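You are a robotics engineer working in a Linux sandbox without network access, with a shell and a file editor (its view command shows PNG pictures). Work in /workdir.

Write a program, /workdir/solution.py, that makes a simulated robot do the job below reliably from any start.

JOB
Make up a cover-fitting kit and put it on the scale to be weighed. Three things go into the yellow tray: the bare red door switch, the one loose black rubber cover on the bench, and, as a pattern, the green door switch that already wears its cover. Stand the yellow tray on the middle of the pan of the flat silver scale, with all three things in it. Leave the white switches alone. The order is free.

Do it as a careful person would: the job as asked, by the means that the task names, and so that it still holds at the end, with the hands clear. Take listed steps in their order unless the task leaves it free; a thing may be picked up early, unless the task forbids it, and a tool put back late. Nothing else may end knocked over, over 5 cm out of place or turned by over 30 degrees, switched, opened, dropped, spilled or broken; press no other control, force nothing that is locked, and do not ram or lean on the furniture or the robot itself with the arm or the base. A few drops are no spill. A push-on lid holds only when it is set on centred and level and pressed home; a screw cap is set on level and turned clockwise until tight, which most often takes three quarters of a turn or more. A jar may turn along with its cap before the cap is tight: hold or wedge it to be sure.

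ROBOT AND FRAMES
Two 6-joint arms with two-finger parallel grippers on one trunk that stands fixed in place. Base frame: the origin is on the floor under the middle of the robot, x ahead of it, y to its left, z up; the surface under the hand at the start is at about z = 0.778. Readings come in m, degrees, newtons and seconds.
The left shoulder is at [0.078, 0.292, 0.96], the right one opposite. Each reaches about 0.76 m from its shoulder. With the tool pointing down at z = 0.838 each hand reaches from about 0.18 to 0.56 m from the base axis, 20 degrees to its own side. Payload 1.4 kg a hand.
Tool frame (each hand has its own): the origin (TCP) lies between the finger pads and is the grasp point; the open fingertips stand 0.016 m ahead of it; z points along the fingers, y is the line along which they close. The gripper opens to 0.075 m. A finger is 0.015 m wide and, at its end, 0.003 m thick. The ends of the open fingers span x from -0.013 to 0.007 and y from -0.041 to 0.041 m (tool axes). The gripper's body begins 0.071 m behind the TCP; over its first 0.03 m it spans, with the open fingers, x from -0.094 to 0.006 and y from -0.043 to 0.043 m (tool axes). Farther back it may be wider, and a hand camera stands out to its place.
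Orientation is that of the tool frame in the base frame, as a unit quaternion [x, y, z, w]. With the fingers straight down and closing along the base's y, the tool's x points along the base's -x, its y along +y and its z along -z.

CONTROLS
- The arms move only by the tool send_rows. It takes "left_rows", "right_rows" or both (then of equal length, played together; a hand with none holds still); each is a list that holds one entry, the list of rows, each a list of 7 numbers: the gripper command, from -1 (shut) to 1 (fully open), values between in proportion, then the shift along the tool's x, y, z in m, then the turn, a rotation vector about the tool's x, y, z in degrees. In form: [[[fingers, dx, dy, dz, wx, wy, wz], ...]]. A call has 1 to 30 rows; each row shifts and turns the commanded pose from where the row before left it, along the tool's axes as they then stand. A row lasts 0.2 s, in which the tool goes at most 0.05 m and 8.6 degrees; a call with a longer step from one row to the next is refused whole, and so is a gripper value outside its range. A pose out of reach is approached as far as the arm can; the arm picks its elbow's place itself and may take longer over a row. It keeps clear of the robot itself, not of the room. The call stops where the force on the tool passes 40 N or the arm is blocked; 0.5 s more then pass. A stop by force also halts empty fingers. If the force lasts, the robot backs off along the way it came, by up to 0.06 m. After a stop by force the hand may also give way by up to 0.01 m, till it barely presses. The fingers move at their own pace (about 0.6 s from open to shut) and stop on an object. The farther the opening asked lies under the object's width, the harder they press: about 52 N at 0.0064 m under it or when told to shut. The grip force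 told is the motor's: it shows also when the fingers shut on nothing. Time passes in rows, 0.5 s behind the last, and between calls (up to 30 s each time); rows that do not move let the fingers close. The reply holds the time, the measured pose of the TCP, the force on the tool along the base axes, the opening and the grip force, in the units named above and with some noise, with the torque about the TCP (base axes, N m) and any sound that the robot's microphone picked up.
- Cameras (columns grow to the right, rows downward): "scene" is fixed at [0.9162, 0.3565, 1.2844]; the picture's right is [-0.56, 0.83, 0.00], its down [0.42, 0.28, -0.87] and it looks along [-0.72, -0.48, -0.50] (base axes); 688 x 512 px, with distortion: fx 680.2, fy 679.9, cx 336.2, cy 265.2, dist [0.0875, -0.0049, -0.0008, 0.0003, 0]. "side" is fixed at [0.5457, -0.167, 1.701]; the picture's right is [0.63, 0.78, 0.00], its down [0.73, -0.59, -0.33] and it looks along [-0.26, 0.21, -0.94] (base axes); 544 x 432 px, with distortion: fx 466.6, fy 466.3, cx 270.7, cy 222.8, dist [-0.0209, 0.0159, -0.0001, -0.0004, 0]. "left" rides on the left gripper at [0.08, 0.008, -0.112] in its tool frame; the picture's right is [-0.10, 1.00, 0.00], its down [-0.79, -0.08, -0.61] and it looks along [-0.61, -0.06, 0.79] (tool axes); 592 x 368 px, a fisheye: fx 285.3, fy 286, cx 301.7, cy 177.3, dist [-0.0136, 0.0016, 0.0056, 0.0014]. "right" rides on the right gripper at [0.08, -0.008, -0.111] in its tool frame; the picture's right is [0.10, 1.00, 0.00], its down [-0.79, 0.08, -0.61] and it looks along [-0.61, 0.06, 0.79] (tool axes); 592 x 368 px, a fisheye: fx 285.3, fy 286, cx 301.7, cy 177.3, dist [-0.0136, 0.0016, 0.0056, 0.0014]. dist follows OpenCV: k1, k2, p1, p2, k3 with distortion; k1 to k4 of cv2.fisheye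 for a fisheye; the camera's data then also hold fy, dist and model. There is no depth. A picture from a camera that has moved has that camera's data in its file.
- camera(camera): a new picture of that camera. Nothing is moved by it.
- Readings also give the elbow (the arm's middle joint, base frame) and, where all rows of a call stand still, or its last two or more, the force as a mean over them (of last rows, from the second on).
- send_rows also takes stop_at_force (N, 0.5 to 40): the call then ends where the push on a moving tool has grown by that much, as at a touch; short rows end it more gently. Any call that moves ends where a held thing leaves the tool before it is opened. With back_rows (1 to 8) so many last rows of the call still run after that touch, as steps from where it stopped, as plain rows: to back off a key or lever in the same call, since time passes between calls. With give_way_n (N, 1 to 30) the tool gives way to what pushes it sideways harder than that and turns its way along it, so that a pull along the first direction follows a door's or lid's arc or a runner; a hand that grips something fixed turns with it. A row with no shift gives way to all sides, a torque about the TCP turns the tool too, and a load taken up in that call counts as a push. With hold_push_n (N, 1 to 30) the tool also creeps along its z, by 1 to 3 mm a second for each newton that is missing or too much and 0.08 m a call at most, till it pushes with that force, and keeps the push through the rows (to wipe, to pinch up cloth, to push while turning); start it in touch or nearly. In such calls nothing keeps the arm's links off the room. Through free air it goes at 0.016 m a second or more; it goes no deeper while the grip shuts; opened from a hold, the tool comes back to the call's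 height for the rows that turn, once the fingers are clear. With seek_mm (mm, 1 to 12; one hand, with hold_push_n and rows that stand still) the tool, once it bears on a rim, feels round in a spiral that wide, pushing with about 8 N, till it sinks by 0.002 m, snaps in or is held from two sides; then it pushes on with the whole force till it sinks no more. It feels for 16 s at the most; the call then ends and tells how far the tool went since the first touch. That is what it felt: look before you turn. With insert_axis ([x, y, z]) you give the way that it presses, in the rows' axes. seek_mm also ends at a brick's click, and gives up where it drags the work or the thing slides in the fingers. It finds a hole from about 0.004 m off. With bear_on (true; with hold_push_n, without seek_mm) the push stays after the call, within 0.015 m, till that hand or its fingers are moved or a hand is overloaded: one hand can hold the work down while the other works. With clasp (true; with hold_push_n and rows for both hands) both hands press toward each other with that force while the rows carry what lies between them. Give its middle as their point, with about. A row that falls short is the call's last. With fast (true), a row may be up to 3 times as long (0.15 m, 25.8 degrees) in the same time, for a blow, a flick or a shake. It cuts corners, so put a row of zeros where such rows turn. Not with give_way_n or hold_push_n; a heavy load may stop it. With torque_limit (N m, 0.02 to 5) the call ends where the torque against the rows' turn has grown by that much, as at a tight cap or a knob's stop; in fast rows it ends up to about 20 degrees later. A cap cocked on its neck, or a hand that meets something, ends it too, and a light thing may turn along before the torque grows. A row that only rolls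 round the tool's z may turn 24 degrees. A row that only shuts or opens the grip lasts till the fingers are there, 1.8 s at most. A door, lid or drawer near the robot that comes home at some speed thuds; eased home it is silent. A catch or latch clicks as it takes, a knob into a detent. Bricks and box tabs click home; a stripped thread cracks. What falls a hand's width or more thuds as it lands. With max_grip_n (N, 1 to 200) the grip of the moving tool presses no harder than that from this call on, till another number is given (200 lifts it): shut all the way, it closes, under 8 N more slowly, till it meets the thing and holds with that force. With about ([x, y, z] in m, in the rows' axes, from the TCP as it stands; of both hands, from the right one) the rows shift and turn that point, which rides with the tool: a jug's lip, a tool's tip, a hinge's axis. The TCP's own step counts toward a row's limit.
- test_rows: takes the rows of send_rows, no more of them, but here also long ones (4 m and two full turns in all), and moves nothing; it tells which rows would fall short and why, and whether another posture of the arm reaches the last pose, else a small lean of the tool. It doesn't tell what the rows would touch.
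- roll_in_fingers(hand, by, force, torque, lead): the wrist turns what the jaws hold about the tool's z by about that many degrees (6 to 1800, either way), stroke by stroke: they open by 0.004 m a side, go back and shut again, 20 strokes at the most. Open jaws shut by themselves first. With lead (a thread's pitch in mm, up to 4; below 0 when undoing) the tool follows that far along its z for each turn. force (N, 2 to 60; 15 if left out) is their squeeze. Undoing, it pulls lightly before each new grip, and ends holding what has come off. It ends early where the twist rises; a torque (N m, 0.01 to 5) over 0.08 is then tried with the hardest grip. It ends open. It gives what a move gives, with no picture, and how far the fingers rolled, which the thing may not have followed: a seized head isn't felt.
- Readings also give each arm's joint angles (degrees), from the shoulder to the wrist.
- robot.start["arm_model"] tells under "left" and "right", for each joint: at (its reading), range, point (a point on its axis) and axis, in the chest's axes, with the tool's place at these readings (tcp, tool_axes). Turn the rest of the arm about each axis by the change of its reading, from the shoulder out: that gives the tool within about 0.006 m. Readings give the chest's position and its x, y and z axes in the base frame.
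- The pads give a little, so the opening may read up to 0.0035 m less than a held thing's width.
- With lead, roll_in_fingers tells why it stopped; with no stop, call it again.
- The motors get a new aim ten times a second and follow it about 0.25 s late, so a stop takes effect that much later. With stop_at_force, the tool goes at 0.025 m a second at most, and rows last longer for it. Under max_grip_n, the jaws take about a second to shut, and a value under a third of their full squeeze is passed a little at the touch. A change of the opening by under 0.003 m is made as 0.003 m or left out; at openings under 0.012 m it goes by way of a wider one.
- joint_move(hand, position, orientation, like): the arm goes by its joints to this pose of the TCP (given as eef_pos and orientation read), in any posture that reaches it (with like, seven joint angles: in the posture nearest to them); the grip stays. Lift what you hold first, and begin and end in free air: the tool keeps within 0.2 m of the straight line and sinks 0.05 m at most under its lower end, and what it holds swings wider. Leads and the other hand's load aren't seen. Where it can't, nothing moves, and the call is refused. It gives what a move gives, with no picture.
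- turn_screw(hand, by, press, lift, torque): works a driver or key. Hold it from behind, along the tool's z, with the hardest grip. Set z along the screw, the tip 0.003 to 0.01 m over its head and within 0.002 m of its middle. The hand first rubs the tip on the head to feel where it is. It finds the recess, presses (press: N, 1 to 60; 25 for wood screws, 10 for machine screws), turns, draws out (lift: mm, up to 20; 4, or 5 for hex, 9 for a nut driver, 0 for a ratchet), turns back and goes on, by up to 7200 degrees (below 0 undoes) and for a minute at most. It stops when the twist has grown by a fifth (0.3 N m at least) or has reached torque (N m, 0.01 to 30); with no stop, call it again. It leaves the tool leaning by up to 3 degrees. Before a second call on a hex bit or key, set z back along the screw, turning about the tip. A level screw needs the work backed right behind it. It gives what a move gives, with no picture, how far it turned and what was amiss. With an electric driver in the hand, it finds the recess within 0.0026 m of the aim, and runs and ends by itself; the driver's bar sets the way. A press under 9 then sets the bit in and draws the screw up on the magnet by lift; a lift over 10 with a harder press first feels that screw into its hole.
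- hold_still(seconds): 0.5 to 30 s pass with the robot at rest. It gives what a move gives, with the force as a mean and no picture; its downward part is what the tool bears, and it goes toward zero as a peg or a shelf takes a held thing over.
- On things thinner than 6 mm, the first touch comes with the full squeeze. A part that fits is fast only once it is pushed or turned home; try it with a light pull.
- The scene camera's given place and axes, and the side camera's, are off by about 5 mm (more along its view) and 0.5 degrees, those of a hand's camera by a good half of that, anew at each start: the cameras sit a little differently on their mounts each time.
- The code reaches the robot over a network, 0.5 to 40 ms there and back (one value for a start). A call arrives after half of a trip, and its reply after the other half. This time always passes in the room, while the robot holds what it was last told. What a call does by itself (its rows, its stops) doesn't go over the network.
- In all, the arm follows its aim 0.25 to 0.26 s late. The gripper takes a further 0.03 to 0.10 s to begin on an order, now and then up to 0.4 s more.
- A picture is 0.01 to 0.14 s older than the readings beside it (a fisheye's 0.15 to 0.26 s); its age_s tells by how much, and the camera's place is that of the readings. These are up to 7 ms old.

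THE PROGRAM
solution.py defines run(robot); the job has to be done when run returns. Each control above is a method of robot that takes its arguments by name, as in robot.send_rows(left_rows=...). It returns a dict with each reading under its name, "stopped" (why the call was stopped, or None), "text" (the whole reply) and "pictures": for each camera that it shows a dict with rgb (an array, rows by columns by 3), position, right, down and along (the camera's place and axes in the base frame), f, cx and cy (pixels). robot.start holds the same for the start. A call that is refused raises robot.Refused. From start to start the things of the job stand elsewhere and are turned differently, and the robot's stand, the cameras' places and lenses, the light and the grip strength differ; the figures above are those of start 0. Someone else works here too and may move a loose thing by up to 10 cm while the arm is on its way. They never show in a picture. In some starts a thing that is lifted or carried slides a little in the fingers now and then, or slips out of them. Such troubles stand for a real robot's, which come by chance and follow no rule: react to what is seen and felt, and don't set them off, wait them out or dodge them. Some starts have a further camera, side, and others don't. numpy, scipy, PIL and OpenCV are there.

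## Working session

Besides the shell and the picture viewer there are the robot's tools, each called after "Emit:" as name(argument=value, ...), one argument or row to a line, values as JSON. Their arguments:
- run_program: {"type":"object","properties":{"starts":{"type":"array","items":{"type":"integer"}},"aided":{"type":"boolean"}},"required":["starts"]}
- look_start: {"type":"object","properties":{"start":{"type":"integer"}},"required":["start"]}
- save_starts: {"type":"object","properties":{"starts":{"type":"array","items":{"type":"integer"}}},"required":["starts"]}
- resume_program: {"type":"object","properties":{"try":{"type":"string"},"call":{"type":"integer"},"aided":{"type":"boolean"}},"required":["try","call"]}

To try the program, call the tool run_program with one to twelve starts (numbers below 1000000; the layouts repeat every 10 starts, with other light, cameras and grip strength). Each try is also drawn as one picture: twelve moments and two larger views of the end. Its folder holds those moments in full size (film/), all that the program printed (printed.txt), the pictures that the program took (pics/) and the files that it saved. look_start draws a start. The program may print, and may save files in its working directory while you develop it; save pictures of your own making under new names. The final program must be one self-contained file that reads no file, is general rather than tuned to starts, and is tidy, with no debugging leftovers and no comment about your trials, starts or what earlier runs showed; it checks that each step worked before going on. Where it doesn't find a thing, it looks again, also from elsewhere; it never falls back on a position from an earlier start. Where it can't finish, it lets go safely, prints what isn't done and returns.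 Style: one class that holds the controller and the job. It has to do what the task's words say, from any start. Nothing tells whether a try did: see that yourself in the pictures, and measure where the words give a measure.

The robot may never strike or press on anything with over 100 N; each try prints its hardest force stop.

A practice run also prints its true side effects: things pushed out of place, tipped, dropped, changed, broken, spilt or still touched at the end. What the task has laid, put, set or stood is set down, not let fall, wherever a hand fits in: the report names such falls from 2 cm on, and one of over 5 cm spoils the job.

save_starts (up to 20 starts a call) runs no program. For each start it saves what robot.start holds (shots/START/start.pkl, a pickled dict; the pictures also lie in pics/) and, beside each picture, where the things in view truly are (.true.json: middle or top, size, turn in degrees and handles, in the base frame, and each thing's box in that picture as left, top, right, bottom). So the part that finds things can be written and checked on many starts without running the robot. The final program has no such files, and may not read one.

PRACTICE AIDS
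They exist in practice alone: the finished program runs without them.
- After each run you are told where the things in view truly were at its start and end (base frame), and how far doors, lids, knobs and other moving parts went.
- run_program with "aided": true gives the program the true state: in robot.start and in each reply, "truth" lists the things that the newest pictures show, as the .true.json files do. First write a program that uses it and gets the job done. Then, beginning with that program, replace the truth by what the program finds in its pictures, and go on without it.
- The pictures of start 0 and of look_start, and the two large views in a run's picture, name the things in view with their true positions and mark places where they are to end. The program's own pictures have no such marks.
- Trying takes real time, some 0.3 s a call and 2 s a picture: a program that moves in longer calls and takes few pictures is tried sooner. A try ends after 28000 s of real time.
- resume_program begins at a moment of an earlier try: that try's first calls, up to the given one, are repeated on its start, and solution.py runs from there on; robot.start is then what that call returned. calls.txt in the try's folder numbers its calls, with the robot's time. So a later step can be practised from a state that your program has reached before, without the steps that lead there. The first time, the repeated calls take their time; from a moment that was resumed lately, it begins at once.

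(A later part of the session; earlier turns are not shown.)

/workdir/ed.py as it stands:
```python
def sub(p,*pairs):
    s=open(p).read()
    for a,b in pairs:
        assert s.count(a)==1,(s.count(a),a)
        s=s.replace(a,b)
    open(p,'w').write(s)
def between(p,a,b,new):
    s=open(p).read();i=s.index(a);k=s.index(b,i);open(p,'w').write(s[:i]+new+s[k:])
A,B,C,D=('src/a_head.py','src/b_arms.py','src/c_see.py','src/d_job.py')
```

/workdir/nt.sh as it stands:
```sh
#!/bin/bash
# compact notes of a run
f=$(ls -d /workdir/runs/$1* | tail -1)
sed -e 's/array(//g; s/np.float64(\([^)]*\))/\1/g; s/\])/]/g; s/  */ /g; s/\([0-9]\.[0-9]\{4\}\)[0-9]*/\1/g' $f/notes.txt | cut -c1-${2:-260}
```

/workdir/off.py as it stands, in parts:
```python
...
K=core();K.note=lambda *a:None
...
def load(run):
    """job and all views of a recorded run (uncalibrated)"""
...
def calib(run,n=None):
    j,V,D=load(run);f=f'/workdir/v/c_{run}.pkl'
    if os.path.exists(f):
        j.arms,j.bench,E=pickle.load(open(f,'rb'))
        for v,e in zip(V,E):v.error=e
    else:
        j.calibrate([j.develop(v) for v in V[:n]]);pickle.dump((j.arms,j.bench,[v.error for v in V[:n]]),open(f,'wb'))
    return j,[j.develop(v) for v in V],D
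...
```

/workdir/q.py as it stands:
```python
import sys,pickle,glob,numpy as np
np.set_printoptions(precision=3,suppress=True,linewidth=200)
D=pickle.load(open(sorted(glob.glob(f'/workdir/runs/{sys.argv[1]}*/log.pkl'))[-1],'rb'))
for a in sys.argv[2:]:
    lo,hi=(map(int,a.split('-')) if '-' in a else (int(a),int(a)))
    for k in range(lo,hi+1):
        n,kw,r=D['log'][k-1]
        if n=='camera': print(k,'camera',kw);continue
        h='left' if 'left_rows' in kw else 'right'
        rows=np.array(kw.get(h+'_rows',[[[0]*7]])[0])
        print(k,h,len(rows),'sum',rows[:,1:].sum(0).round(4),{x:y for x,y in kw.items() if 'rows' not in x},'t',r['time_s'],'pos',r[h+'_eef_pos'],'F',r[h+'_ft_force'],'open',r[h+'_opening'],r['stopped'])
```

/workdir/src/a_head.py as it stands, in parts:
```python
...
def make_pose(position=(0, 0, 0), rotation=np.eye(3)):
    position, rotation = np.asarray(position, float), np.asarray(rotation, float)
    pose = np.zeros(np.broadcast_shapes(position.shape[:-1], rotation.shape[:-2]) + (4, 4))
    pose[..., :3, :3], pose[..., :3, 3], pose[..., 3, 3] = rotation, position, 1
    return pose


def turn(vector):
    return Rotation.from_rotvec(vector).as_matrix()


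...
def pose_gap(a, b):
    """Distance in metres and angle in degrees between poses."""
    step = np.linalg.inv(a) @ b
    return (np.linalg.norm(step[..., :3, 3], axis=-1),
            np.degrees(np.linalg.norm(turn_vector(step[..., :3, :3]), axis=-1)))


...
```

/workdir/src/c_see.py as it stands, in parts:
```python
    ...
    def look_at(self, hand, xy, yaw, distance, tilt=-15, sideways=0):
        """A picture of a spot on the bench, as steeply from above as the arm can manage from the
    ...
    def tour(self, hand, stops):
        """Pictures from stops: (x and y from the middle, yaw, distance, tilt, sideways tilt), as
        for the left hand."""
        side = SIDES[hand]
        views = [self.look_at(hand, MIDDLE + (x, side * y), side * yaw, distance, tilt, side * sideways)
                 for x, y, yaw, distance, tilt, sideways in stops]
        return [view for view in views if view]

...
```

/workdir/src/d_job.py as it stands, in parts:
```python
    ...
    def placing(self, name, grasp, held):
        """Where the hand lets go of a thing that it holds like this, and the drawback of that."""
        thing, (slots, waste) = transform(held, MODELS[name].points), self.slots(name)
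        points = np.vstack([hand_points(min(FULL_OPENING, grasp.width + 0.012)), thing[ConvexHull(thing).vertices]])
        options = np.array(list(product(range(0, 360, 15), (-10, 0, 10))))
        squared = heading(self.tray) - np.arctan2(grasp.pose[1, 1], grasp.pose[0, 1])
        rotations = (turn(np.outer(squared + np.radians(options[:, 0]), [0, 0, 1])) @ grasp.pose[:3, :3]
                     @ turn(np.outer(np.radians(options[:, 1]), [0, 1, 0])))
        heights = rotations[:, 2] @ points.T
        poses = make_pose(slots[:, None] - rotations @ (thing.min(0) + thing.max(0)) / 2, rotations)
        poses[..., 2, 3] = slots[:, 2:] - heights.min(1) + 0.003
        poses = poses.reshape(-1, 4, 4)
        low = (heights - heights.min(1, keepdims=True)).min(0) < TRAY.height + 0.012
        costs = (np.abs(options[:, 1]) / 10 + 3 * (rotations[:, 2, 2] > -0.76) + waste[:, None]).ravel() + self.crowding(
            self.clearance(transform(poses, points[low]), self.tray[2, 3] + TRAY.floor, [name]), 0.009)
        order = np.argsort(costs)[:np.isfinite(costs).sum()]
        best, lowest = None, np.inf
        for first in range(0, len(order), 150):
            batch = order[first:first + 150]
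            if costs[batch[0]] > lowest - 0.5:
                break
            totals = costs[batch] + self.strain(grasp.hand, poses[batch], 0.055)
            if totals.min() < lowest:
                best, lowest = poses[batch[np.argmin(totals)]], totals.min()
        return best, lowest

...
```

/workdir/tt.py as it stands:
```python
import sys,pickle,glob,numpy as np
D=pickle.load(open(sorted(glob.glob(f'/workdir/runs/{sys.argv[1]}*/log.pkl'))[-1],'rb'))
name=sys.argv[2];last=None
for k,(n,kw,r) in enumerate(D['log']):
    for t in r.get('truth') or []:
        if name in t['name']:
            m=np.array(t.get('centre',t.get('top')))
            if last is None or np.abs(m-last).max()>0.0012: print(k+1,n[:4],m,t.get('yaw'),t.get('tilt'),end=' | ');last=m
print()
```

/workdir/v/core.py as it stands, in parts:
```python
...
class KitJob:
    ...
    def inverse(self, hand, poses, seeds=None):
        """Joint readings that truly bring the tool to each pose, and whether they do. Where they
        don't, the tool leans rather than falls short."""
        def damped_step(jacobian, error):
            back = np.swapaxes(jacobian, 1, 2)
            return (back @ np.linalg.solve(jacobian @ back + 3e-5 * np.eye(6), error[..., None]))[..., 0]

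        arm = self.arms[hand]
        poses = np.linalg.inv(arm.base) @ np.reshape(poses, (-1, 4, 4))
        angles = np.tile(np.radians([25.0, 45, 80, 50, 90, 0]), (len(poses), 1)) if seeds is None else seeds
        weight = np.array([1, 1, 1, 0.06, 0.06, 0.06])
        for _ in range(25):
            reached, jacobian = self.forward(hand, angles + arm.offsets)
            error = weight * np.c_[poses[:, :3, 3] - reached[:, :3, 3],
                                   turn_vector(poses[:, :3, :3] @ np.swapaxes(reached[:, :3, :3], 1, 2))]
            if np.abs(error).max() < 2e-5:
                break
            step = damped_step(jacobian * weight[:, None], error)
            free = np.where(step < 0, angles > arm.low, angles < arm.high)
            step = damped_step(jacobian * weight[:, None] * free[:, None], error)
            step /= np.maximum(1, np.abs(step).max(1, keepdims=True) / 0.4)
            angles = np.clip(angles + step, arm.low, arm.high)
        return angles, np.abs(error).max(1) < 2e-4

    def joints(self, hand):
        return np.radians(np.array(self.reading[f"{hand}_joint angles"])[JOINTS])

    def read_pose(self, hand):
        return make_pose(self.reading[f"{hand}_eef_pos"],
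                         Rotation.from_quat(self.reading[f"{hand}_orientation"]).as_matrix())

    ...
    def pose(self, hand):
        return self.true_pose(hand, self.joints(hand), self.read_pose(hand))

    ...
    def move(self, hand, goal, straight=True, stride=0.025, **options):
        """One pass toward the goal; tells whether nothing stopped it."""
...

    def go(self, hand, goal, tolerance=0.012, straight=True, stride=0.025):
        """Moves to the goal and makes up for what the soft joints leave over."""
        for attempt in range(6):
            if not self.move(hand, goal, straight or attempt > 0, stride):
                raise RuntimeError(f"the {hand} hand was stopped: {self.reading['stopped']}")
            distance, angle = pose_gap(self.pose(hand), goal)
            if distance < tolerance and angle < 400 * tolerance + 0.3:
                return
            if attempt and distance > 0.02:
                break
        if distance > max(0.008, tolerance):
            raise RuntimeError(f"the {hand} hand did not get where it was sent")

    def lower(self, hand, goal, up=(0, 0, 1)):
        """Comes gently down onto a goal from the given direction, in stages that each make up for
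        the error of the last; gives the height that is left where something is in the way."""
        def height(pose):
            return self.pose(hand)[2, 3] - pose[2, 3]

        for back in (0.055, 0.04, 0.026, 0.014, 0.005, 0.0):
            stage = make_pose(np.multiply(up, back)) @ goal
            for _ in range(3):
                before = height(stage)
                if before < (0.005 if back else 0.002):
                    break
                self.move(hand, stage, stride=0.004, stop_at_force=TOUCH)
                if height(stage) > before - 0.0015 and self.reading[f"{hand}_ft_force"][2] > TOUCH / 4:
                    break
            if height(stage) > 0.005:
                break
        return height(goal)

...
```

```bash
cd /workdir; export OMP_NUM_THREADS=1; python q.py 008_start8 1-14 | cut -c1-190; python - <<'E'
import pickle,numpy as np
D=pickle.load(open('/workdir/runs/008_start8/log.pkl','rb'))
print(D['start']['left_joint angles'],D['start']['left_eef_pos'])
for k,(n,kw,r) in enumerate(D['log']):
    if 'left_rows' in kw: print(k+1,r['left_joint angles'])
E
for s in 3 12; do ./nt.sh 008_start$s 170 | grep -E 'inspect|stock|place|button|left'; done; python tt.py 008_start12 'red m';python tt.py 008_start3 'tray'
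```

```text
1 right 9 sum [ 0.004 -0.26   0.026 -0.117  0.108  0.227] {} t 2.4 pos [0.2499, -0.3611, 0.9884] F [2.5, -0.3, 0.4] open 0.0749 None
2 left 3 sum [-0.046 -0.042  0.009 -1.531 -4.155 -9.952] {} t 3.5 pos [0.3558, 0.0937, 1.0122] F [-4.3, 4.0, -2.6] open 0.0749 None
3 camera {'camera': 'left'}
4 left 5 sum [  0.035  -0.065   0.11  -11.289  10.014 -14.518] {} t 5.1 pos [0.3456, 0.029, 0.8972] F [-6.3, 5.7, -1.5] open 0.0749 None
5 camera {'camera': 'left'}
6 left 6 sum [ -0.088   0.016  -0.009  24.542 -17.785   1.156] {} t 7.0 pos [0.4131, 0.0795, 0.9034] F [3.2, -1.9, 0.9] open 0.0749 None
7 camera {'camera': 'left'}
8 left 10 sum [-0.007 -0.08  -0.005 -9.684 -6.712 52.41 ] {} t 9.6 pos [0.4166, 0.0018, 0.9197] F [-2.9, 2.7, -0.8] open 0.0749 None
9 camera {'camera': 'left'}
10 left 9 sum [-0.008  0.013 -0.031 36.747  4.547 31.355] {} t 12.0 pos [0.4632, -0.0151, 0.9557] F [-14.2, 7.4, -8.8] open 0.0749 None
11 left 3 sum [ 0.039 -0.023 -0.01   5.102  8.635 -3.842] {} t 12.8 pos [0.4541, -0.0093, 0.9464] F [4.4, -4.7, -2.3] open 0.0749 None
12 left 14 sum [  0.383   0.188  -0.147 -22.237  16.02  -62.062] {} t 13.7 pos [0.4574, 0.0438, 0.9631] F [9.6, -4.5, 0.2] open 0.0749 None
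13 left 11 sum [  0.316   0.146  -0.098 -18.514  12.743 -56.861] {} t 15.9 pos [0.2922, 0.2787, 1.0149] F [3.4, -0.3, 0.1] open 0.0749 None
14 right 2 sum [-0.     0.001  0.    -0.346 -0.35  -0.232] {} t 16.8 pos [0.2501, -0.3596, 0.988] F [0.7, 0.7, 0.0] open 0.0749 None
[29.3, 13.1, 0.0, 81.5, 84.2, 89.6, 29.3] [0.3066, 0.1355, 1.0166]
2 [31.7, 23.4, 0.0, 68.1, 83.3, 93.2, 41.5]
4 [38.6, 43.6, 0.0, 64.7, 81.7, 92.0, 63.4]
6 [28.5, 22.5, 0.0, 95.5, 43.6, 93.1, 51.4]
8 [45.3, 38.6, 0.0, 67.3, 57.6, 109.4, 15.6]
10 [33.8, 53.2, 0.0, 33.3, 75.0, 70.2, -27.1]
11 [33.8, 53.4, 0.0, 34.8, 76.5, 70.2, -27.1]
12 [29.0, 47.4, 0.0, 41.4, 78.6, 72.4, -26.5]
13 [5.8, 3.4, 0.0, 93.6, 85.3, 87.7, -11.3]
[34] button 0.0037 (np.int64(23), np.int64(29))
[34] button 0.1949 (np.int64(16), np.int64(16))
[34] stock ('tray', ([0.469, 0.078, 0.779], 93, 0.1)) ('scale', ([ 0.436, -0.139, 0.778], 0, 0.0)) ('red switch', ([0.581, 0.046, 0.786], -89, 86.3)) ('green switch', ([0
[43] left -0.0006 [ 0. 0.001 -0.001] [-0.8, 0.2, 0.6]
[58] left 0.0031 [-4.0, 0.0, 6.9]
[69] inspect [1.0, 1.0, 1.0, 1.0] [ 0.305 -0.183 1.042]
[69] button 0.2879 (np.int64(16), np.int64(13))
[69] stock ('tray', ([ 0.454, -0.138, 0.794], 90, 0.5)) ('scale', ([ 0.436, -0.142, 0.778], 0, 0.0)) ('red switch', ([0.581, 0.046, 0.786], -89, 86.3)) ('green switch', (
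[69] grasp red switch left [0.566 0.045 0.795] [ 0.5 0.011 -0.866] [-0.022 1. 0. ] 1.9
[83] left 0.0023 [-0.001 -0. 0.002] [-8.4, 4.9, 3.9]
[86] place [ 0.461 -0.173 0.818] [ 0.452 -0.457 -0.766] [0.711 0.703 0. ]
[97] left 0.0011 [-0.001 0.001 0.001] [-4.3, 5.5, 0.2] 0.044
[109] inspect [1.0, 1.0, 1.0, 1.0] [ 0.306 -0.185 1.043]
[109] button 0.2870 (np.int64(16), np.int64(16))
[109] stock ('tray', ([ 0.453, -0.138, 0.795], 90, 1.1)) ('scale', ([ 0.436, -0.142, 0.778], 0, 0.0)) ('red switch', ([ 0.467, -0.182, 0.806], -137, 86.3)) ('green switch
[119] left 0.0013 [0.002 0.001 0.001] [-0.2, -1.4, 1.2]
[122] place [ 0.422 -0.159 0.819] [ 0.087 -0.001 -0.996] [ 0.007 1. -0. ]
[131] left -0.0027 [-0.001 0. -0.003] [3.9, 1.3, 1.5] 0.0492
[142] inspect [1.0, 1.0, 1.0, 1.0] [ 0.307 -0.184 1.042]
[142] button 0.2894 (np.int64(16), np.int64(17))
[142] stock ('tray', ([ 0.452, -0.134, 0.795], 90, 2.0)) ('scale', ([ 0.436, -0.141, 0.778], 0, 0.0)) ('red switch', ([ 0.466, -0.179, 0.806], -136, 86.3)) ('green switch
[151] left 0.0004 [-0.001 -0.002 0. ] [0.0, -2.7, 1.5]
[154] place [ 0.459 -0.105 0.818] [ 0.001 0.087 -0.996] [-1. 0.008 -0. ]
[163] left -0.0020 [-0. -0.001 -0.002] [1.6, 1.0, 2.0] 0.0218
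[174] inspect [1.0, 1.0, 1.0, 1.0] [ 0.306 -0.181 1.042]
[174] button 0.2864 (np.int64(16), np.int64(15))
[174] stock ('tray', ([ 0.448, -0.135, 0.796], 90, 1.5)) ('scale', ([ 0.436, -0.142, 0.778], 0, 0.0)) ('red switch', ([ 0.463, -0.179, 0.807], -135, 86.3)) ('green switch
[35] button 0.1629 (np.int64(13), np.int64(14))
[35] button 0.0052 (np.int64(14), np.int64(12))
[35] stock ('tray', ([0.483, 0.058, 0.779], 90, 0.3)) ('scale', ([ 0.469, -0.143, 0.778], 0, 0.0)) ('red switch', ([0.617, 0.045, 0.786], -93, 86.3)) ('green switch', ([0
[45] left -0.0008 [-0.002 -0.001 -0.001] [-6.3, -3.3, -0.4]
[58] left 0.0031 [2.9, -0.3, 6.5]
[69] inspect [1.0, 1.0, 1.0, 1.0] [ 0.329 -0.179 1.039]
[69] button 0.2746 (np.int64(20), np.int64(15))
[69] stock ('tray', ([ 0.492, -0.141, 0.795], 89, 0.3)) ('scale', ([ 0.473, -0.144, 0.778], 0, 0.0)) ('red switch', ([0.617, 0.045, 0.786], -93, 86.3)) ('green switch', (
[69] grasp red switch left [0.601 0.046 0.795] [ 0.573 -0.032 -0.819] [0.056 0.998 0. ] 3.0
[82] left 0.0024 [-0. -0. 0.002] [-9.0, 4.1, 3.3]
[85] place [ 0.49 -0.119 0.82 ] [ 0.494 -0.292 -0.819] [0.508 0.861 0. ]
[97] left -0.0013 [ 0.001 -0.001 -0.001] [2.8, -3.2, 2.1] 0.0442
[109] inspect [1.0, 1.0, 1.0, 1.0] [ 0.33 -0.18 1.043]
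[109] button 0.2681 (np.int64(16), np.int64(16))
[109] stock ('tray', ([ 0.493, -0.141, 0.796], 90, 0.3)) ('scale', ([ 0.473, -0.144, 0.778], 0, 0.0)) ('red switch', ([ 0.496, -0.127, 0.807], -120, 86.3)) ('green switch
[119] left 0.0018 [-0.001 -0. 0.002] [2.6, 4.5, 4.5]
[122] place [ 0.493 -0.179 0.821] [ 0. -0.174 -0.985] [ 1. 0.001 -0. ]
[130] left 0.0011 [-0.003 -0.001 0.001] [-4.0, -0.8, 0.7] 0.0493
[141] inspect [1.0, 1.0, 1.0, 1.0] [ 0.335 -0.177 1.042]
[141] button 0.2739 (np.int64(16), np.int64(16))
[141] stock ('tray', ([ 0.493, -0.141, 0.795], 89, 0.1)) ('scale', ([ 0.473, -0.144, 0.778], 0, 0.0)) ('red switch', ([ 0.497, -0.127, 0.807], -119, 86.3)) ('green switch
[152] left 0.0025 [-0. -0.001 0.003] [-2.2, -5.3, 5.3]
[155] place [ 0.468 -0.095 0.824] [-0.125 0.484 -0.866] [-0.968 -0.249 0. ]
[166] left 0.0016 [0.002 0.001 0.002] [-0.9, -0.6, 3.9] 0.0214
[177] inspect [1.0, 1.0, 1.0, 1.0] [ 0.34 -0.175 1.042]
[177] button 0.2943 (np.int64(17), np.int64(16))
[177] stock ('tray', ([ 0.494, -0.142, 0.796], 89, 0.3)) ('scale', ([ 0.474, -0.144, 0.778], 0, 0.0)) ('red switch', ([ 0.504, -0.124, 0.808], -98, 86.3)) ('green switch'
1 send [0.622 0.046 0.788] -90.0 85 | 84 send [0.622 0.046 0.86 ] -90.0 85 | 85 send [0.622 0.046 0.872] -90.0 85 | 86 send [ 0.502 -0.117  0.852] -118.0 83 | 87 send [ 0.505 -0.122  0.867] -118.0 84 | 89 send [ 0.501 -0.122  0.861] -119.0 84 | 90 send [ 0.503 -0.125  0.854] -119.0 85 | 91 send [ 0.499 -0.122  0.844] -119.0 84 | 92 send [ 0.503 -0.125  0.846] -118.0 85 | 93 send [ 0.502 -0.124  0.837] -118.0 85 | 94 send [ 0.503 -0.125  0.83 ] -118.0 85 | 95 send [ 0.5   -0.123  0.818] -118.0 84 | 96 send [ 0.501 -0.124  0.814] -118.0 84 | 97 send [ 0.502 -0.125  0.808] -118.0 85 | 163 send [ 0.5   -0.123  0.813] -117.0 116 | 165 send [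 0.502 -0.122  0.814] -119.0 117 | 167 send [ 0.504 -0.121  0.813] -119.0 115 | 
1 send [0.46  0.078 0.802] 93.0 1 | 45 send [0.453 0.074 0.822] 93.0 2 | 46 send [0.461 0.079 0.845] 93.0 1 | 48 send [0.463 0.081 0.853] 93.0 2 | 49 send [0.463 0.08  0.845] 93.0 1 | 50 send [ 0.443 -0.138  0.831] 90.0 2 | 51 send [ 0.443 -0.136  0.84 ] 90.0 0 | 53 send [ 0.444 -0.135  0.833] 90.0 1 | 54 send [ 0.446 -0.137  0.828] 90.0 2 | 55 send [ 0.444 -0.137  0.82 ] 90.0 1 | 59 send [ 0.444 -0.137  0.818] 90.0 0 | 132 send [ 0.444 -0.133  0.818] 90.0 0 | 164 send [ 0.439 -0.134  0.818] 91.0 0 | 
```

```bash
cd /workdir; export OMP_NUM_THREADS=1; python - <<'E'
import pickle,numpy as np,glob,re,collections
D=pickle.load(open('/workdir/runs/008_start8/log.pkl','rb'))
for k in (9,10,11): print(k+1,D['log'][k][2]['text'][:700].replace('\n',' | '),'\n')
for f in sorted(glob.glob('/workdir/runs/00[678]*/log.pkl')):
    D=pickle.load(open(f,'rb'));o=[]
    for k,(n,kw,r) in enumerate(D['log']):
        if n=='send_rows':
            h='left' if 'left_rows' in kw else 'right'
            head=r['text'].split('time_s')[0].strip()
            if 'short' in r['text'] or 'reach' in r['text'] or r['stopped']: o.append((k+1,h[0],r[h+'_joint angles'][3],head[:40]))
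    print(f[14:25],o)
E
```

```text
10 time_s: 12.0 | left_eef_pos: [0.4632, -0.0151, 0.9557] | left_orientation: [0.516, 0.824, -0.179, 0.148] | left_ft_force: [-14.2, 7.4, -8.8] | left_wrist_torque: [-0.76, -1.13, 0.03] | left_opening: 0.0749 | left_grip_force: 0.0 | left_joint angles: [33.8, 53.2, 0.0, 33.3, 75.0, 70.2, -27.1] | left_elbow: [0.2523, 0.1711, 1.1182] | right_eef_pos: [0.2498, -0.361, 0.9883] | right_orientation: [0.002, 1.0, -0.003, -0.003] | right_ft_force: [1.1, 0.7, 0.4] | right_wrist_torque: [-0.06, 0.05, -0.02] | right_opening: 0.0749 | right_grip_force: 0.1 | right_joint angles: [-14.3, -6.4, 0.0, 108.8, 77.8, 90.5, -14.1] | right_elbow: [0.051, -0.298, 1.2221] | left joints allow a turn about the tool's z of: [90.0, -150.0] | chest position 

11 time_s: 12.8 | left_eef_pos: [0.4541, -0.0093, 0.9464] | left_orientation: [0.515, 0.83, -0.178, 0.121] | left_ft_force: [4.4, -4.7, -2.3] | left_wrist_torque: [-0.7, -1.06, 0.05] | left_opening: 0.0749 | left_grip_force: 0.0 | left_joint angles: [33.8, 53.4, 0.0, 34.8, 76.5, 70.2, -27.1] | left_elbow: [0.2529, 0.1711, 1.1179] | left hand out of reach, approached as far as the arm can: row 1 (row 1: joint 4 at its end (1 is at the shoulder); short by 0.01 m and 3.0 degrees) | right_eef_pos: [0.2498, -0.361, 0.9882] | right_orientation: [0.002, 1.0, -0.003, -0.003] | right_ft_force: [2.0, 0.0, 1.2] | right_wrist_torque: [-0.08, 0.06, -0.07] | right_opening: 0.0749 | right_grip_force: 0.1 | right_joint angles: [-14.3, -6.4,  

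12 time_s: 13.7 | left_eef_pos: [0.4574, 0.0438, 0.9631] | left_orientation: [0.473, 0.861, -0.154, 0.106] | left_ft_force: [9.6, -4.5, 0.2] | left_wrist_torque: [-0.49, -0.92, -0.08] | left_opening: 0.0749 | left_grip_force: 0.1 | left_joint angles: [29.0, 47.4, 0.0, 41.4, 78.6, 72.4, -26.5] | left_elbow: [0.2469, 0.1961, 1.139] | left hand out of reach, approached as far as the arm can: row 2 (row 2: joint 4 at its end (1 is at the shoulder); short by 0.03 m and 4.0 degrees) | right_eef_pos: [0.2498, -0.3609, 0.9882] | right_orientation: [0.002, 1.0, -0.003, -0.003] | right_ft_force: [2.1, 0.0, 0.5] | right_wrist_torque: [-0.06, 0.05, -0.06] | right_opening: 0.0749 | right_grip_force: 0.0 | right_joint angles: [-14.3, -6.4, 

006_start0/ []
006_start1/ []
006_start2/ [(336, 'r', 52.8, ''), (563, 'r', 55.0, '')]
007_start4/ []
007_start5/ []
007_start6/ []
007_start7/ []
008_start12 [(28, 'r', 37.4, '')]
008_start3/ []
008_start8/ [(11, 'l', 34.8, ''), (12, 'l', 41.4, ''), (13, 'l', 93.6, '')]
008_start9/ []
```

```bash
cd /workdir; export OMP_NUM_THREADS=1; python - <<'E'
from off import *
j,V,D=load('008_start8');j.active='left';j.reading=D['log'][7][2]
R0=j.read_pose('left');C=R0.copy()
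rows=np.array(D['log'][9][1]['left_rows'][0]);seed=j.joints('left')[None]
print(np.degrees(seed))
for r in rows:
    C=C@K.make_pose(r[1:4],K.turn(np.radians(r[4:])));seed,ok=j.inverse('left',C,seed);print(C[:3,3],np.degrees(seed[0]).round(1),ok)
j.reading=D['log'][9][2];print(j.read_pose('left')[:3,3],K.pose_gap(j.read_pose('left'),C));print(D['log'][9][2]['text'][700:1200])
import glob
m=[]
for f in glob.glob('runs/*/log.pkl'):
    try:
        L=pickle.load(open(f,'rb'))['log'];e=[r[h+'_joint angles'][3] for n,kw,r in L if n=='send_rows' for h in K.SIDES];m.append(min(e))
    except Exception as x: pass
print(sorted(m))
E
```

```text
[[ 45.3  38.6  67.3  57.6 109.4  15.6]]
[0.418 0.003 0.924] [ 43.8  40.3  62.9  61.4 104.4  10.2] [ True]
[0.42  0.004 0.928] [42.3 42.1 58.5 65.2 99.4  4.9] [ True]
[0.421 0.005 0.932] [40.8 43.8 54.2 68.8 94.4 -0.5] [ True]
[0.422 0.007 0.936] [39.4 45.6 50.  72.3 89.4 -5.8] [ True]
[0.423 0.008 0.94 ] [ 37.9  47.4  45.9  75.7  84.4 -11.2] [ True]
[0.424 0.009 0.945] [ 36.4  49.1  42.   79.   79.5 -16.6] [ True]
[0.425 0.011 0.949] [ 34.9  50.7  38.3  82.1  74.5 -21.9] [ True]
[0.425 0.012 0.953] [ 33.4  52.2  35.1  84.9  69.5 -27.3] [ True]
[0.425 0.012 0.953] [ 33.4  52.2  35.1  84.9  69.5 -27.3] [ True]
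[ 0.463 -0.015  0.956] (np.float64(0.046480989287432335), np.float64(10.737920444697584))
: [-0.0001, -0.0001, 0.9599]
chest axes: [[1.0, 0.0, 0.0], [0.0, 1.0, 0.0], [0.0, 0.0, 1.0]]
[27.9, 29.8, 29.9, 30.9, 31.4, 31.4, 31.8, 32.8, 32.9, 33.2, 33.3, 37.8, 43.0]
```

```bash
cd /workdir; export OMP_NUM_THREADS=1; python - <<'E'
import pickle,numpy as np,glob
np.set_printoptions(precision=1,suppress=True,linewidth=200)
for f in sorted(glob.glob('/workdir/runs/00[5678]*/log.pkl')):
    D=pickle.load(open(f,'rb'));T=[]
    for k,(n,kw,r) in enumerate(D['log']):
        if n=='send_rows':
            h='left' if 'left_rows' in kw else 'right'
            T.append((round(float(np.linalg.norm(r[h+'_wrist_torque'])),2),k+1,h[0],np.delete(r[h+'_joint angles'],2)))
    print(f[14:25],*[f'{a} #{b}{c} {d}' for a,b,c,d in sorted(T,key=lambda t:-t[0])[:2]],'| #10',T[5][0],T[5][3])
E
ls runs/008_start8/film | head -20
```

```text
005_start0/ 0.2 #177r [ 62.4  43.8  85.6  47.5  86.8 -48.7] 0.15 #79l [ 52.1  61.8  32.6  68.9 108.8  46.4] | #10 0.05 [ 32.6  41.9  55.4  72.   68.7 -28.2]
006_start0/ 0.33 #62r [11.8 33.3 95.7 42.2 92.9 11.3] 0.22 #188r [ 31.6  32.2  97.9  50.5  90.7 -57.5] | #10 0.05 [ 32.6  41.5  56.1  71.6  68.7 -28.2]
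006_start1/ 0.23 #58r [  4.8  27.6 104.3  32.4  91.2   5.2] 0.2 #57r [  4.9  27.5 104.3  32.4  91.3   5.2] | #10 0.07 [ 32.2  42.8  54.   72.8  68.6 -28.4]
006_start2/ 0.69 #334r [ 20.4  48.1  42.1  82.   88.7 -49.2] 0.61 #561r [ 20.4  48.   42.3  82.1  88.9 -48.6] | #10 0.09 [ 33.7  51.6  35.9  84.8  70.5 -27.1]
007_start4/ 0.54 #59r [12.  31.2 99.3 36.8 94.1 11.8] 0.29 #58r [12.1 31.2 99.3 36.9 94.1 11.8] | #10 0.1 [ 33.8  53.4  32.8  86.4  70.3 -27.1]
007_start5/ 0.34 #56l [38.6 52.8 60.7 54.2 97.6 34.9] 0.3 #55l [38.5 53.  60.3 54.7 97.8 35.3] | #10 0.06 [ 33.9  53.9  31.4  86.8  70.5 -26.7]
007_start6/ 0.47 #57r [ 18.1  23.8 112.5  42.4  85.9 107.2] 0.34 #56r [ 18.2  23.7 112.5  42.5  85.9 107. ] | #10 0.02 [ 32.4  42.6  54.5  72.3  68.7 -28.5]
007_start7/ 0.75 #10l [ 33.7  51.7  37.8  78.2  70.5 -27.5] 0.22 #89l [ 44.2  55.6  58.   42.7  71.8 -42.8] | #10 0.75 [ 33.7  51.7  37.8  78.2  70.5 -27.5]
008_start12 0.98 #27r [ 33.6  53.9  32.4  79.5  70.4 -27.9] 0.71 #28r [ 33.3  52.   37.4  81.2  69.8 -27.7] | #10 0.09 [ 32.4  42.7  54.2  72.7  68.6 -28.8]
008_start3/ 0.32 #58r [11.7 31.3 99.9 36.5 94.2 15.8] 0.3 #57r [ 11.7  31.  100.2  36.2  94.2  15.8] | #10 0.13 [ 34.   53.6  32.9  86.5  70.6 -27.1]
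008_start8/ 1.36 #10l [ 33.8  53.2  33.3  75.   70.2 -27.1] 1.27 #11l [ 33.8  53.4  34.8  76.5  70.2 -27.1] | #10 1.36 [ 33.8  53.2  33.3  75.   70.2 -27.1]
008_start9/ 0.48 #57r [ 9.9 34.6 94.3 30.7 92.4 10.1] 0.41 #10l [ 33.7  53.1  33.2  83.3  70.5 -27.6] | #10 0.41 [ 33.7  53.1  33.2  83.3  70.5 -27.6]
00_0s.png
01_0s.png
02_5s.png
03_5s.png
04_5s.png
05_5s.png
06_12s.png
07_12s.png
08_12s.png
09_12s.png
10_17s.png
11_17s.png
```

View /workdir/runs/008_start8/film.png

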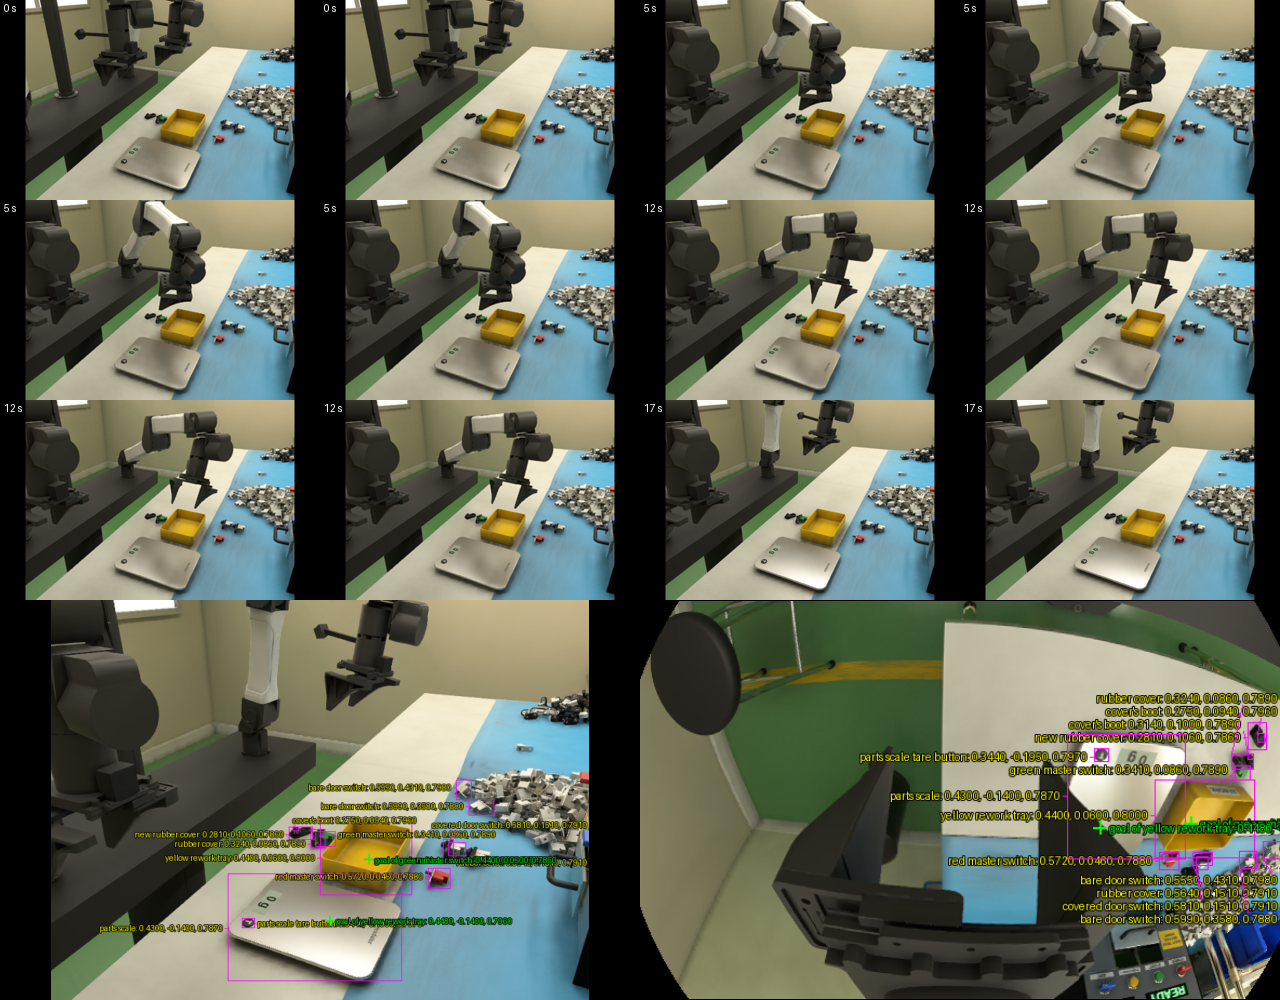

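```bash
cd /workdir; export OMP_NUM_THREADS=1; python - <<'E'
from off import *
np.set_printoptions(precision=2)
D=pickle.load(open('/workdir/runs/008_start8/log.pkl','rb'))
for k,r in [(0,D['start'])]+[(k+1,r) for k,(n,kw,r) in enumerate(D['log']) if 'left_rows' in kw]: print(k,r['left_joint angles'],r['left_wrist_torque'])
for run in ('007_start7','006_start2','007_start4','007_start5'):
    j,V,D=calib(run,16);print(run,[np.degrees(a.offsets) for a in j.arms.values()])
import glob
P=[]
for f in sorted(glob.glob('/workdir/runs/00[5678]*/log.pkl')):
    D=pickle.load(open(f,'rb'))
    for k,(n,kw,r) in enumerate(D['log']):
        if n=='send_rows':
            h='left' if 'left_rows' in kw else 'right';a=np.delete(r[h+'_joint angles'],2);t=np.linalg.norm(r[h+'_wrist_torque'])
            if t>.2 and a[3]>60: print(f[14:25],k+1,h[0],a,round(t,2))
E
```

```text
0 [29.3, 13.1, 0.0, 81.5, 84.2, 89.6, 29.3] [-0.01, -0.01, -0.04]
2 [31.7, 23.4, 0.0, 68.1, 83.3, 93.2, 41.5] [-0.08, -0.11, -0.02]
4 [38.6, 43.6, 0.0, 64.7, 81.7, 92.0, 63.4] [-0.08, -0.16, 0.0]
6 [28.5, 22.5, 0.0, 95.5, 43.6, 93.1, 51.4] [0.02, 0.03, 0.05]
8 [45.3, 38.6, 0.0, 67.3, 57.6, 109.4, 15.6] [-0.03, 0.01, 0.01]
10 [33.8, 53.2, 0.0, 33.3, 75.0, 70.2, -27.1] [-0.76, -1.13, 0.03]
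11 [33.8, 53.4, 0.0, 34.8, 76.5, 70.2, -27.1] [-0.7, -1.06, 0.05]
12 [29.0, 47.4, 0.0, 41.4, 78.6, 72.4, -26.5] [-0.49, -0.92, -0.08]
13 [5.8, 3.4, 0.0, 93.6, 85.3, 87.7, -11.3] [-0.05, -0.34, -0.02]
007_start7 [array([-1.79,  3.23, -1.09,  4.21,  0.32, -1.82]), array([ 0.58, -0.5 ,  0.05, -2.55, -0.6 ,  0.41])]
006_start2 [array([ 0.53,  0.48, -0.04,  0.91,  0.18, -7.3 ]), array([-0.58,  1.06, -0.36,  3.76,  0.48, -1.25])]
007_start4 [array([-0.42,  1.16, -0.35,  0.24,  0.76, -1.29]), array([-0.13, -0.13,  0.17, -1.43, -1.89, -0.39])]
007_start5 [array([-0.66,  0.83, -0.06,  0.16,  0.16,  2.67]), array([-0.07,  1.21, -1.07, -0.74, -2.17, -1.11])]
006_start2/ 86 r [ 33.8  51.4  36.5  80.1  69.5 -26.6] 0.22
006_start2/ 141 r [34.7 48.1 57.1 83.4 85.6 59.1] 0.21
006_start2/ 153 r [ 22.5  52.8  44.9  81.4  69.8 -28.8] 0.22
006_start2/ 324 r [ 33.9  52.   34.9  80.   69.7 -26.6] 0.32
006_start2/ 332 r [18.9 46.2 50.3 83.  83.7 47.6] 0.36
006_start2/ 334 r [ 20.4  48.1  42.1  82.   88.7 -49.2] 0.69
006_start2/ 336 r [ 21.9  39.   52.8  83.9  88.9 -20.6] 0.46
006_start2/ 337 r [23.4 30.  61.  84.9 89.3  2.8] 0.3
006_start2/ 375 r [ 20.6  48.9  40.6  81.7  88.7 -49.3] 0.31
006_start2/ 377 r [22.8 31.9 59.5 84.7 89.   2.1] 0.32
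006_start2/ 405 r [ 34.   51.8  35.3  80.1  69.8 -26.7] 0.24
006_start2/ 474 r [ 33.8  51.7  35.6  80.   69.5 -26.4] 0.25
006_start2/ 519 r [18.1 43.4 51.5 83.1 85.1 48. ] 0.24
006_start2/ 521 r [ 20.4  49.3  42.   81.7  87.9 -49.4] 0.54
006_start2/ 523 r [22.9 31.4 60.6 84.8 89.2  2.5] 0.3
006_start2/ 551 r [ 34.   51.8  34.8  80.   69.8 -26.7] 0.35
006_start2/ 559 r [18.5 46.5 49.8 82.9 83.2 46.9] 0.33
006_start2/ 561 r [ 20.4  48.   42.3  82.1  88.9 -48.6] 0.61
006_start2/ 563 r [ 22.2  36.7  55.   84.2  89.1 -14.2] 0.46
006_start2/ 564 r [23.1 30.1 61.1 84.9 89.3  2.9] 0.29
007_start7/ 10 l [ 33.7  51.7  37.8  78.2  70.5 -27.5] 0.75
008_start12 21 r [36.5 45.7 60.9 83.9 89.  61. ] 0.24
008_start12 27 r [ 33.6  53.9  32.4  79.5  70.4 -27.9] 0.98
008_start12 28 r [ 33.3  52.   37.4  81.2  69.8 -27.7] 0.71
008_start8/ 10 l [ 33.8  53.2  33.3  75.   70.2 -27.1] 1.36
008_start8/ 11 l [ 33.8  53.4  34.8  76.5  70.2 -27.1] 1.27
008_start8/ 12 l [ 29.   47.4  41.4  78.6  72.4 -26.5] 1.05
008_start8/ 13 l [  5.8   3.4  93.6  85.3  87.7 -11.3] 0.34
008_start9/ 10 l [ 33.7  53.1  33.2  83.3  70.5 -27.6] 0.41
```

```bash
cd /workdir; export OMP_NUM_THREADS=1; cat > t14.py <<'E'
from off import *
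j,V,D=load('008_start8');j.use=j.rise=lambda *a:None;out=[]
def go(h,P,*a,**k):
    an=np.degrees(j.inverse(h,P)[0][0]);C=P@j.arms[h].mount;out.append(f'{np.degrees(np.arcsin(P[2,0])):.0f}/z{C[2,3]-.778:.2f}/e{an[2]:.0f}/p{an[3]:.0f}')
j.go=go;j.photo=lambda h:1
for S in (K.SURVEY,K.WIDE_SURVEY):
    out.clear();j.tour('left',S);print(len(S),len(out),*out)
for xy in ((.448,-.14),(.498,-.14),(.448,-.09),(.448,-.19),(.49,.06)):
    xy=np.array(xy);hand="left" if xy[1] > 0 else "right";out.clear()
    radial = np.degrees(np.arctan2(*(xy - j.arms[hand].points[0, :2])[::-1]))
    [j.look_at(hand, xy + (a, 0), radial + s, d, t) for a,s,d,t in K.INSPECTION];print(xy,*out)
E
python t14.py; python - <<'E'
from ed import *
sub(B,('''        """Joint readings that truly bring the tool to each pose, and whether they do. Where they
        don't, the tool leans rather than falls short."""''','''        """Joint readings that truly bring the tool to each pose, and whether they do so well clear of
        the wrist's end stop. Out of reach, the tool leans rather than falls short."""'''),
('''        return angles, np.abs(error).max(1) < 2e-4
''','''        elbow, wrist = np.degrees(angles[:, 2:4]).T
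        return angles, (np.abs(error).max(1) < 2e-4) & (elbow > 34) & (wrist < np.interp(elbow, (34, 80), (68, 81)))
'''))
between(B,'    def go(self','    def lower(self','''    def go(self, hand, goal, tolerance=0.012, straight=True, stride=0.025):
        """Moves to the goal and makes up for what the soft joints leave over."""
        distance = np.inf
        for _ in range(6):
            before = distance
            if not self.move(hand, goal, straight or distance < 0.05, stride):
                raise RuntimeError(f"the {hand} hand was stopped: {self.reading['stopped']}")
            distance, angle = pose_gap(self.pose(hand), goal)
            if distance < tolerance and angle < 400 * tolerance + 0.3 or distance > max(0.02, before - 0.003):
                break
        if distance > max(0.008, 2 * tolerance):
            raise RuntimeError(f"the {hand} hand did not get where it was sent")

''')
sub(D,("heights.min(1) + 0.003","heights.min(1) + 0.0045"))
E
echo; python t14.py
```

```text
8 8 -5/z0.34/e68/p84 3/z0.24/e65/p82 -15/z0.21/e96/p41 -20/z0.21/e65/p59 -16/z0.25/e35/p85 -1/z0.27/e60/p76 -29/z0.17/e43/p83 -10/z0.21/e57/p78
7 7 21/z0.29/e92/p84 3/z0.30/e71/p82 -12/z0.25/e52/p71 -16/z0.23/e43/p70 15/z0.30/e64/p78 -9/z0.25/e43/p84 5/z0.30/e83/p80
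[ 0.448 -0.14 ] 7/z0.29/e62/p84 -1/z0.27/e59/p80 -1/z0.33/e71/p84 -9/z0.36/e89/p80
[ 0.498 -0.14 ] -1/z0.27/e57/p81 -9/z0.25/e53/p78 -5/z0.32/e66/p81 -9/z0.36/e77/p82
[ 0.448 -0.09 ] 3/z0.28/e60/p82 -1/z0.27/e48/p85 -5/z0.32/e75/p78 -9/z0.36/e84/p81
[ 0.448 -0.19 ] 7/z0.29/e70/p81 3/z0.28/e57/p83 -1/z0.33/e77/p82 -9/z0.36/e93/p80
[0.49 0.06] -1/z0.27/e48/p85 -13/z0.24/e39/p81 -5/z0.32/e54/p85 -9/z0.36/e68/p84

8 7 -9/z0.32/e77/p78 -5/z0.22/e73/p77 -15/z0.21/e96/p41 -20/z0.21/e65/p59 -20/z0.24/e56/p72 -5/z0.26/e72/p67 -14/z0.20/e68/p70
7 7 17/z0.29/e98/p80 -1/z0.29/e80/p75 -12/z0.25/e52/p71 -16/z0.23/e43/p70 15/z0.27/e70/p72 -21/z0.22/e62/p71 5/z0.30/e83/p80
[ 0.448 -0.14 ] -1/z0.27/e77/p74 -5/z0.26/e67/p75 -5/z0.32/e82/p76 -9/z0.36/e89/p80
[ 0.498 -0.14 ] -5/z0.26/e65/p76 -13/z0.24/e62/p72 -9/z0.31/e79/p72 -13/z0.34/e89/p74
[ 0.448 -0.09 ] -1/z0.27/e68/p77 -9/z0.25/e66/p73 -5/z0.32/e75/p78 -9/z0.36/e84/p81
[ 0.448 -0.19 ] 3/z0.28/e77/p76 -5/z0.26/e74/p72 -5/z0.32/e87/p75 -9/z0.36/e93/p80
[0.49 0.06] -9/z0.25/e68/p71 -17/z0.23/e52/p73 -9/z0.31/e69/p75 -13/z0.34/e82/p75
```

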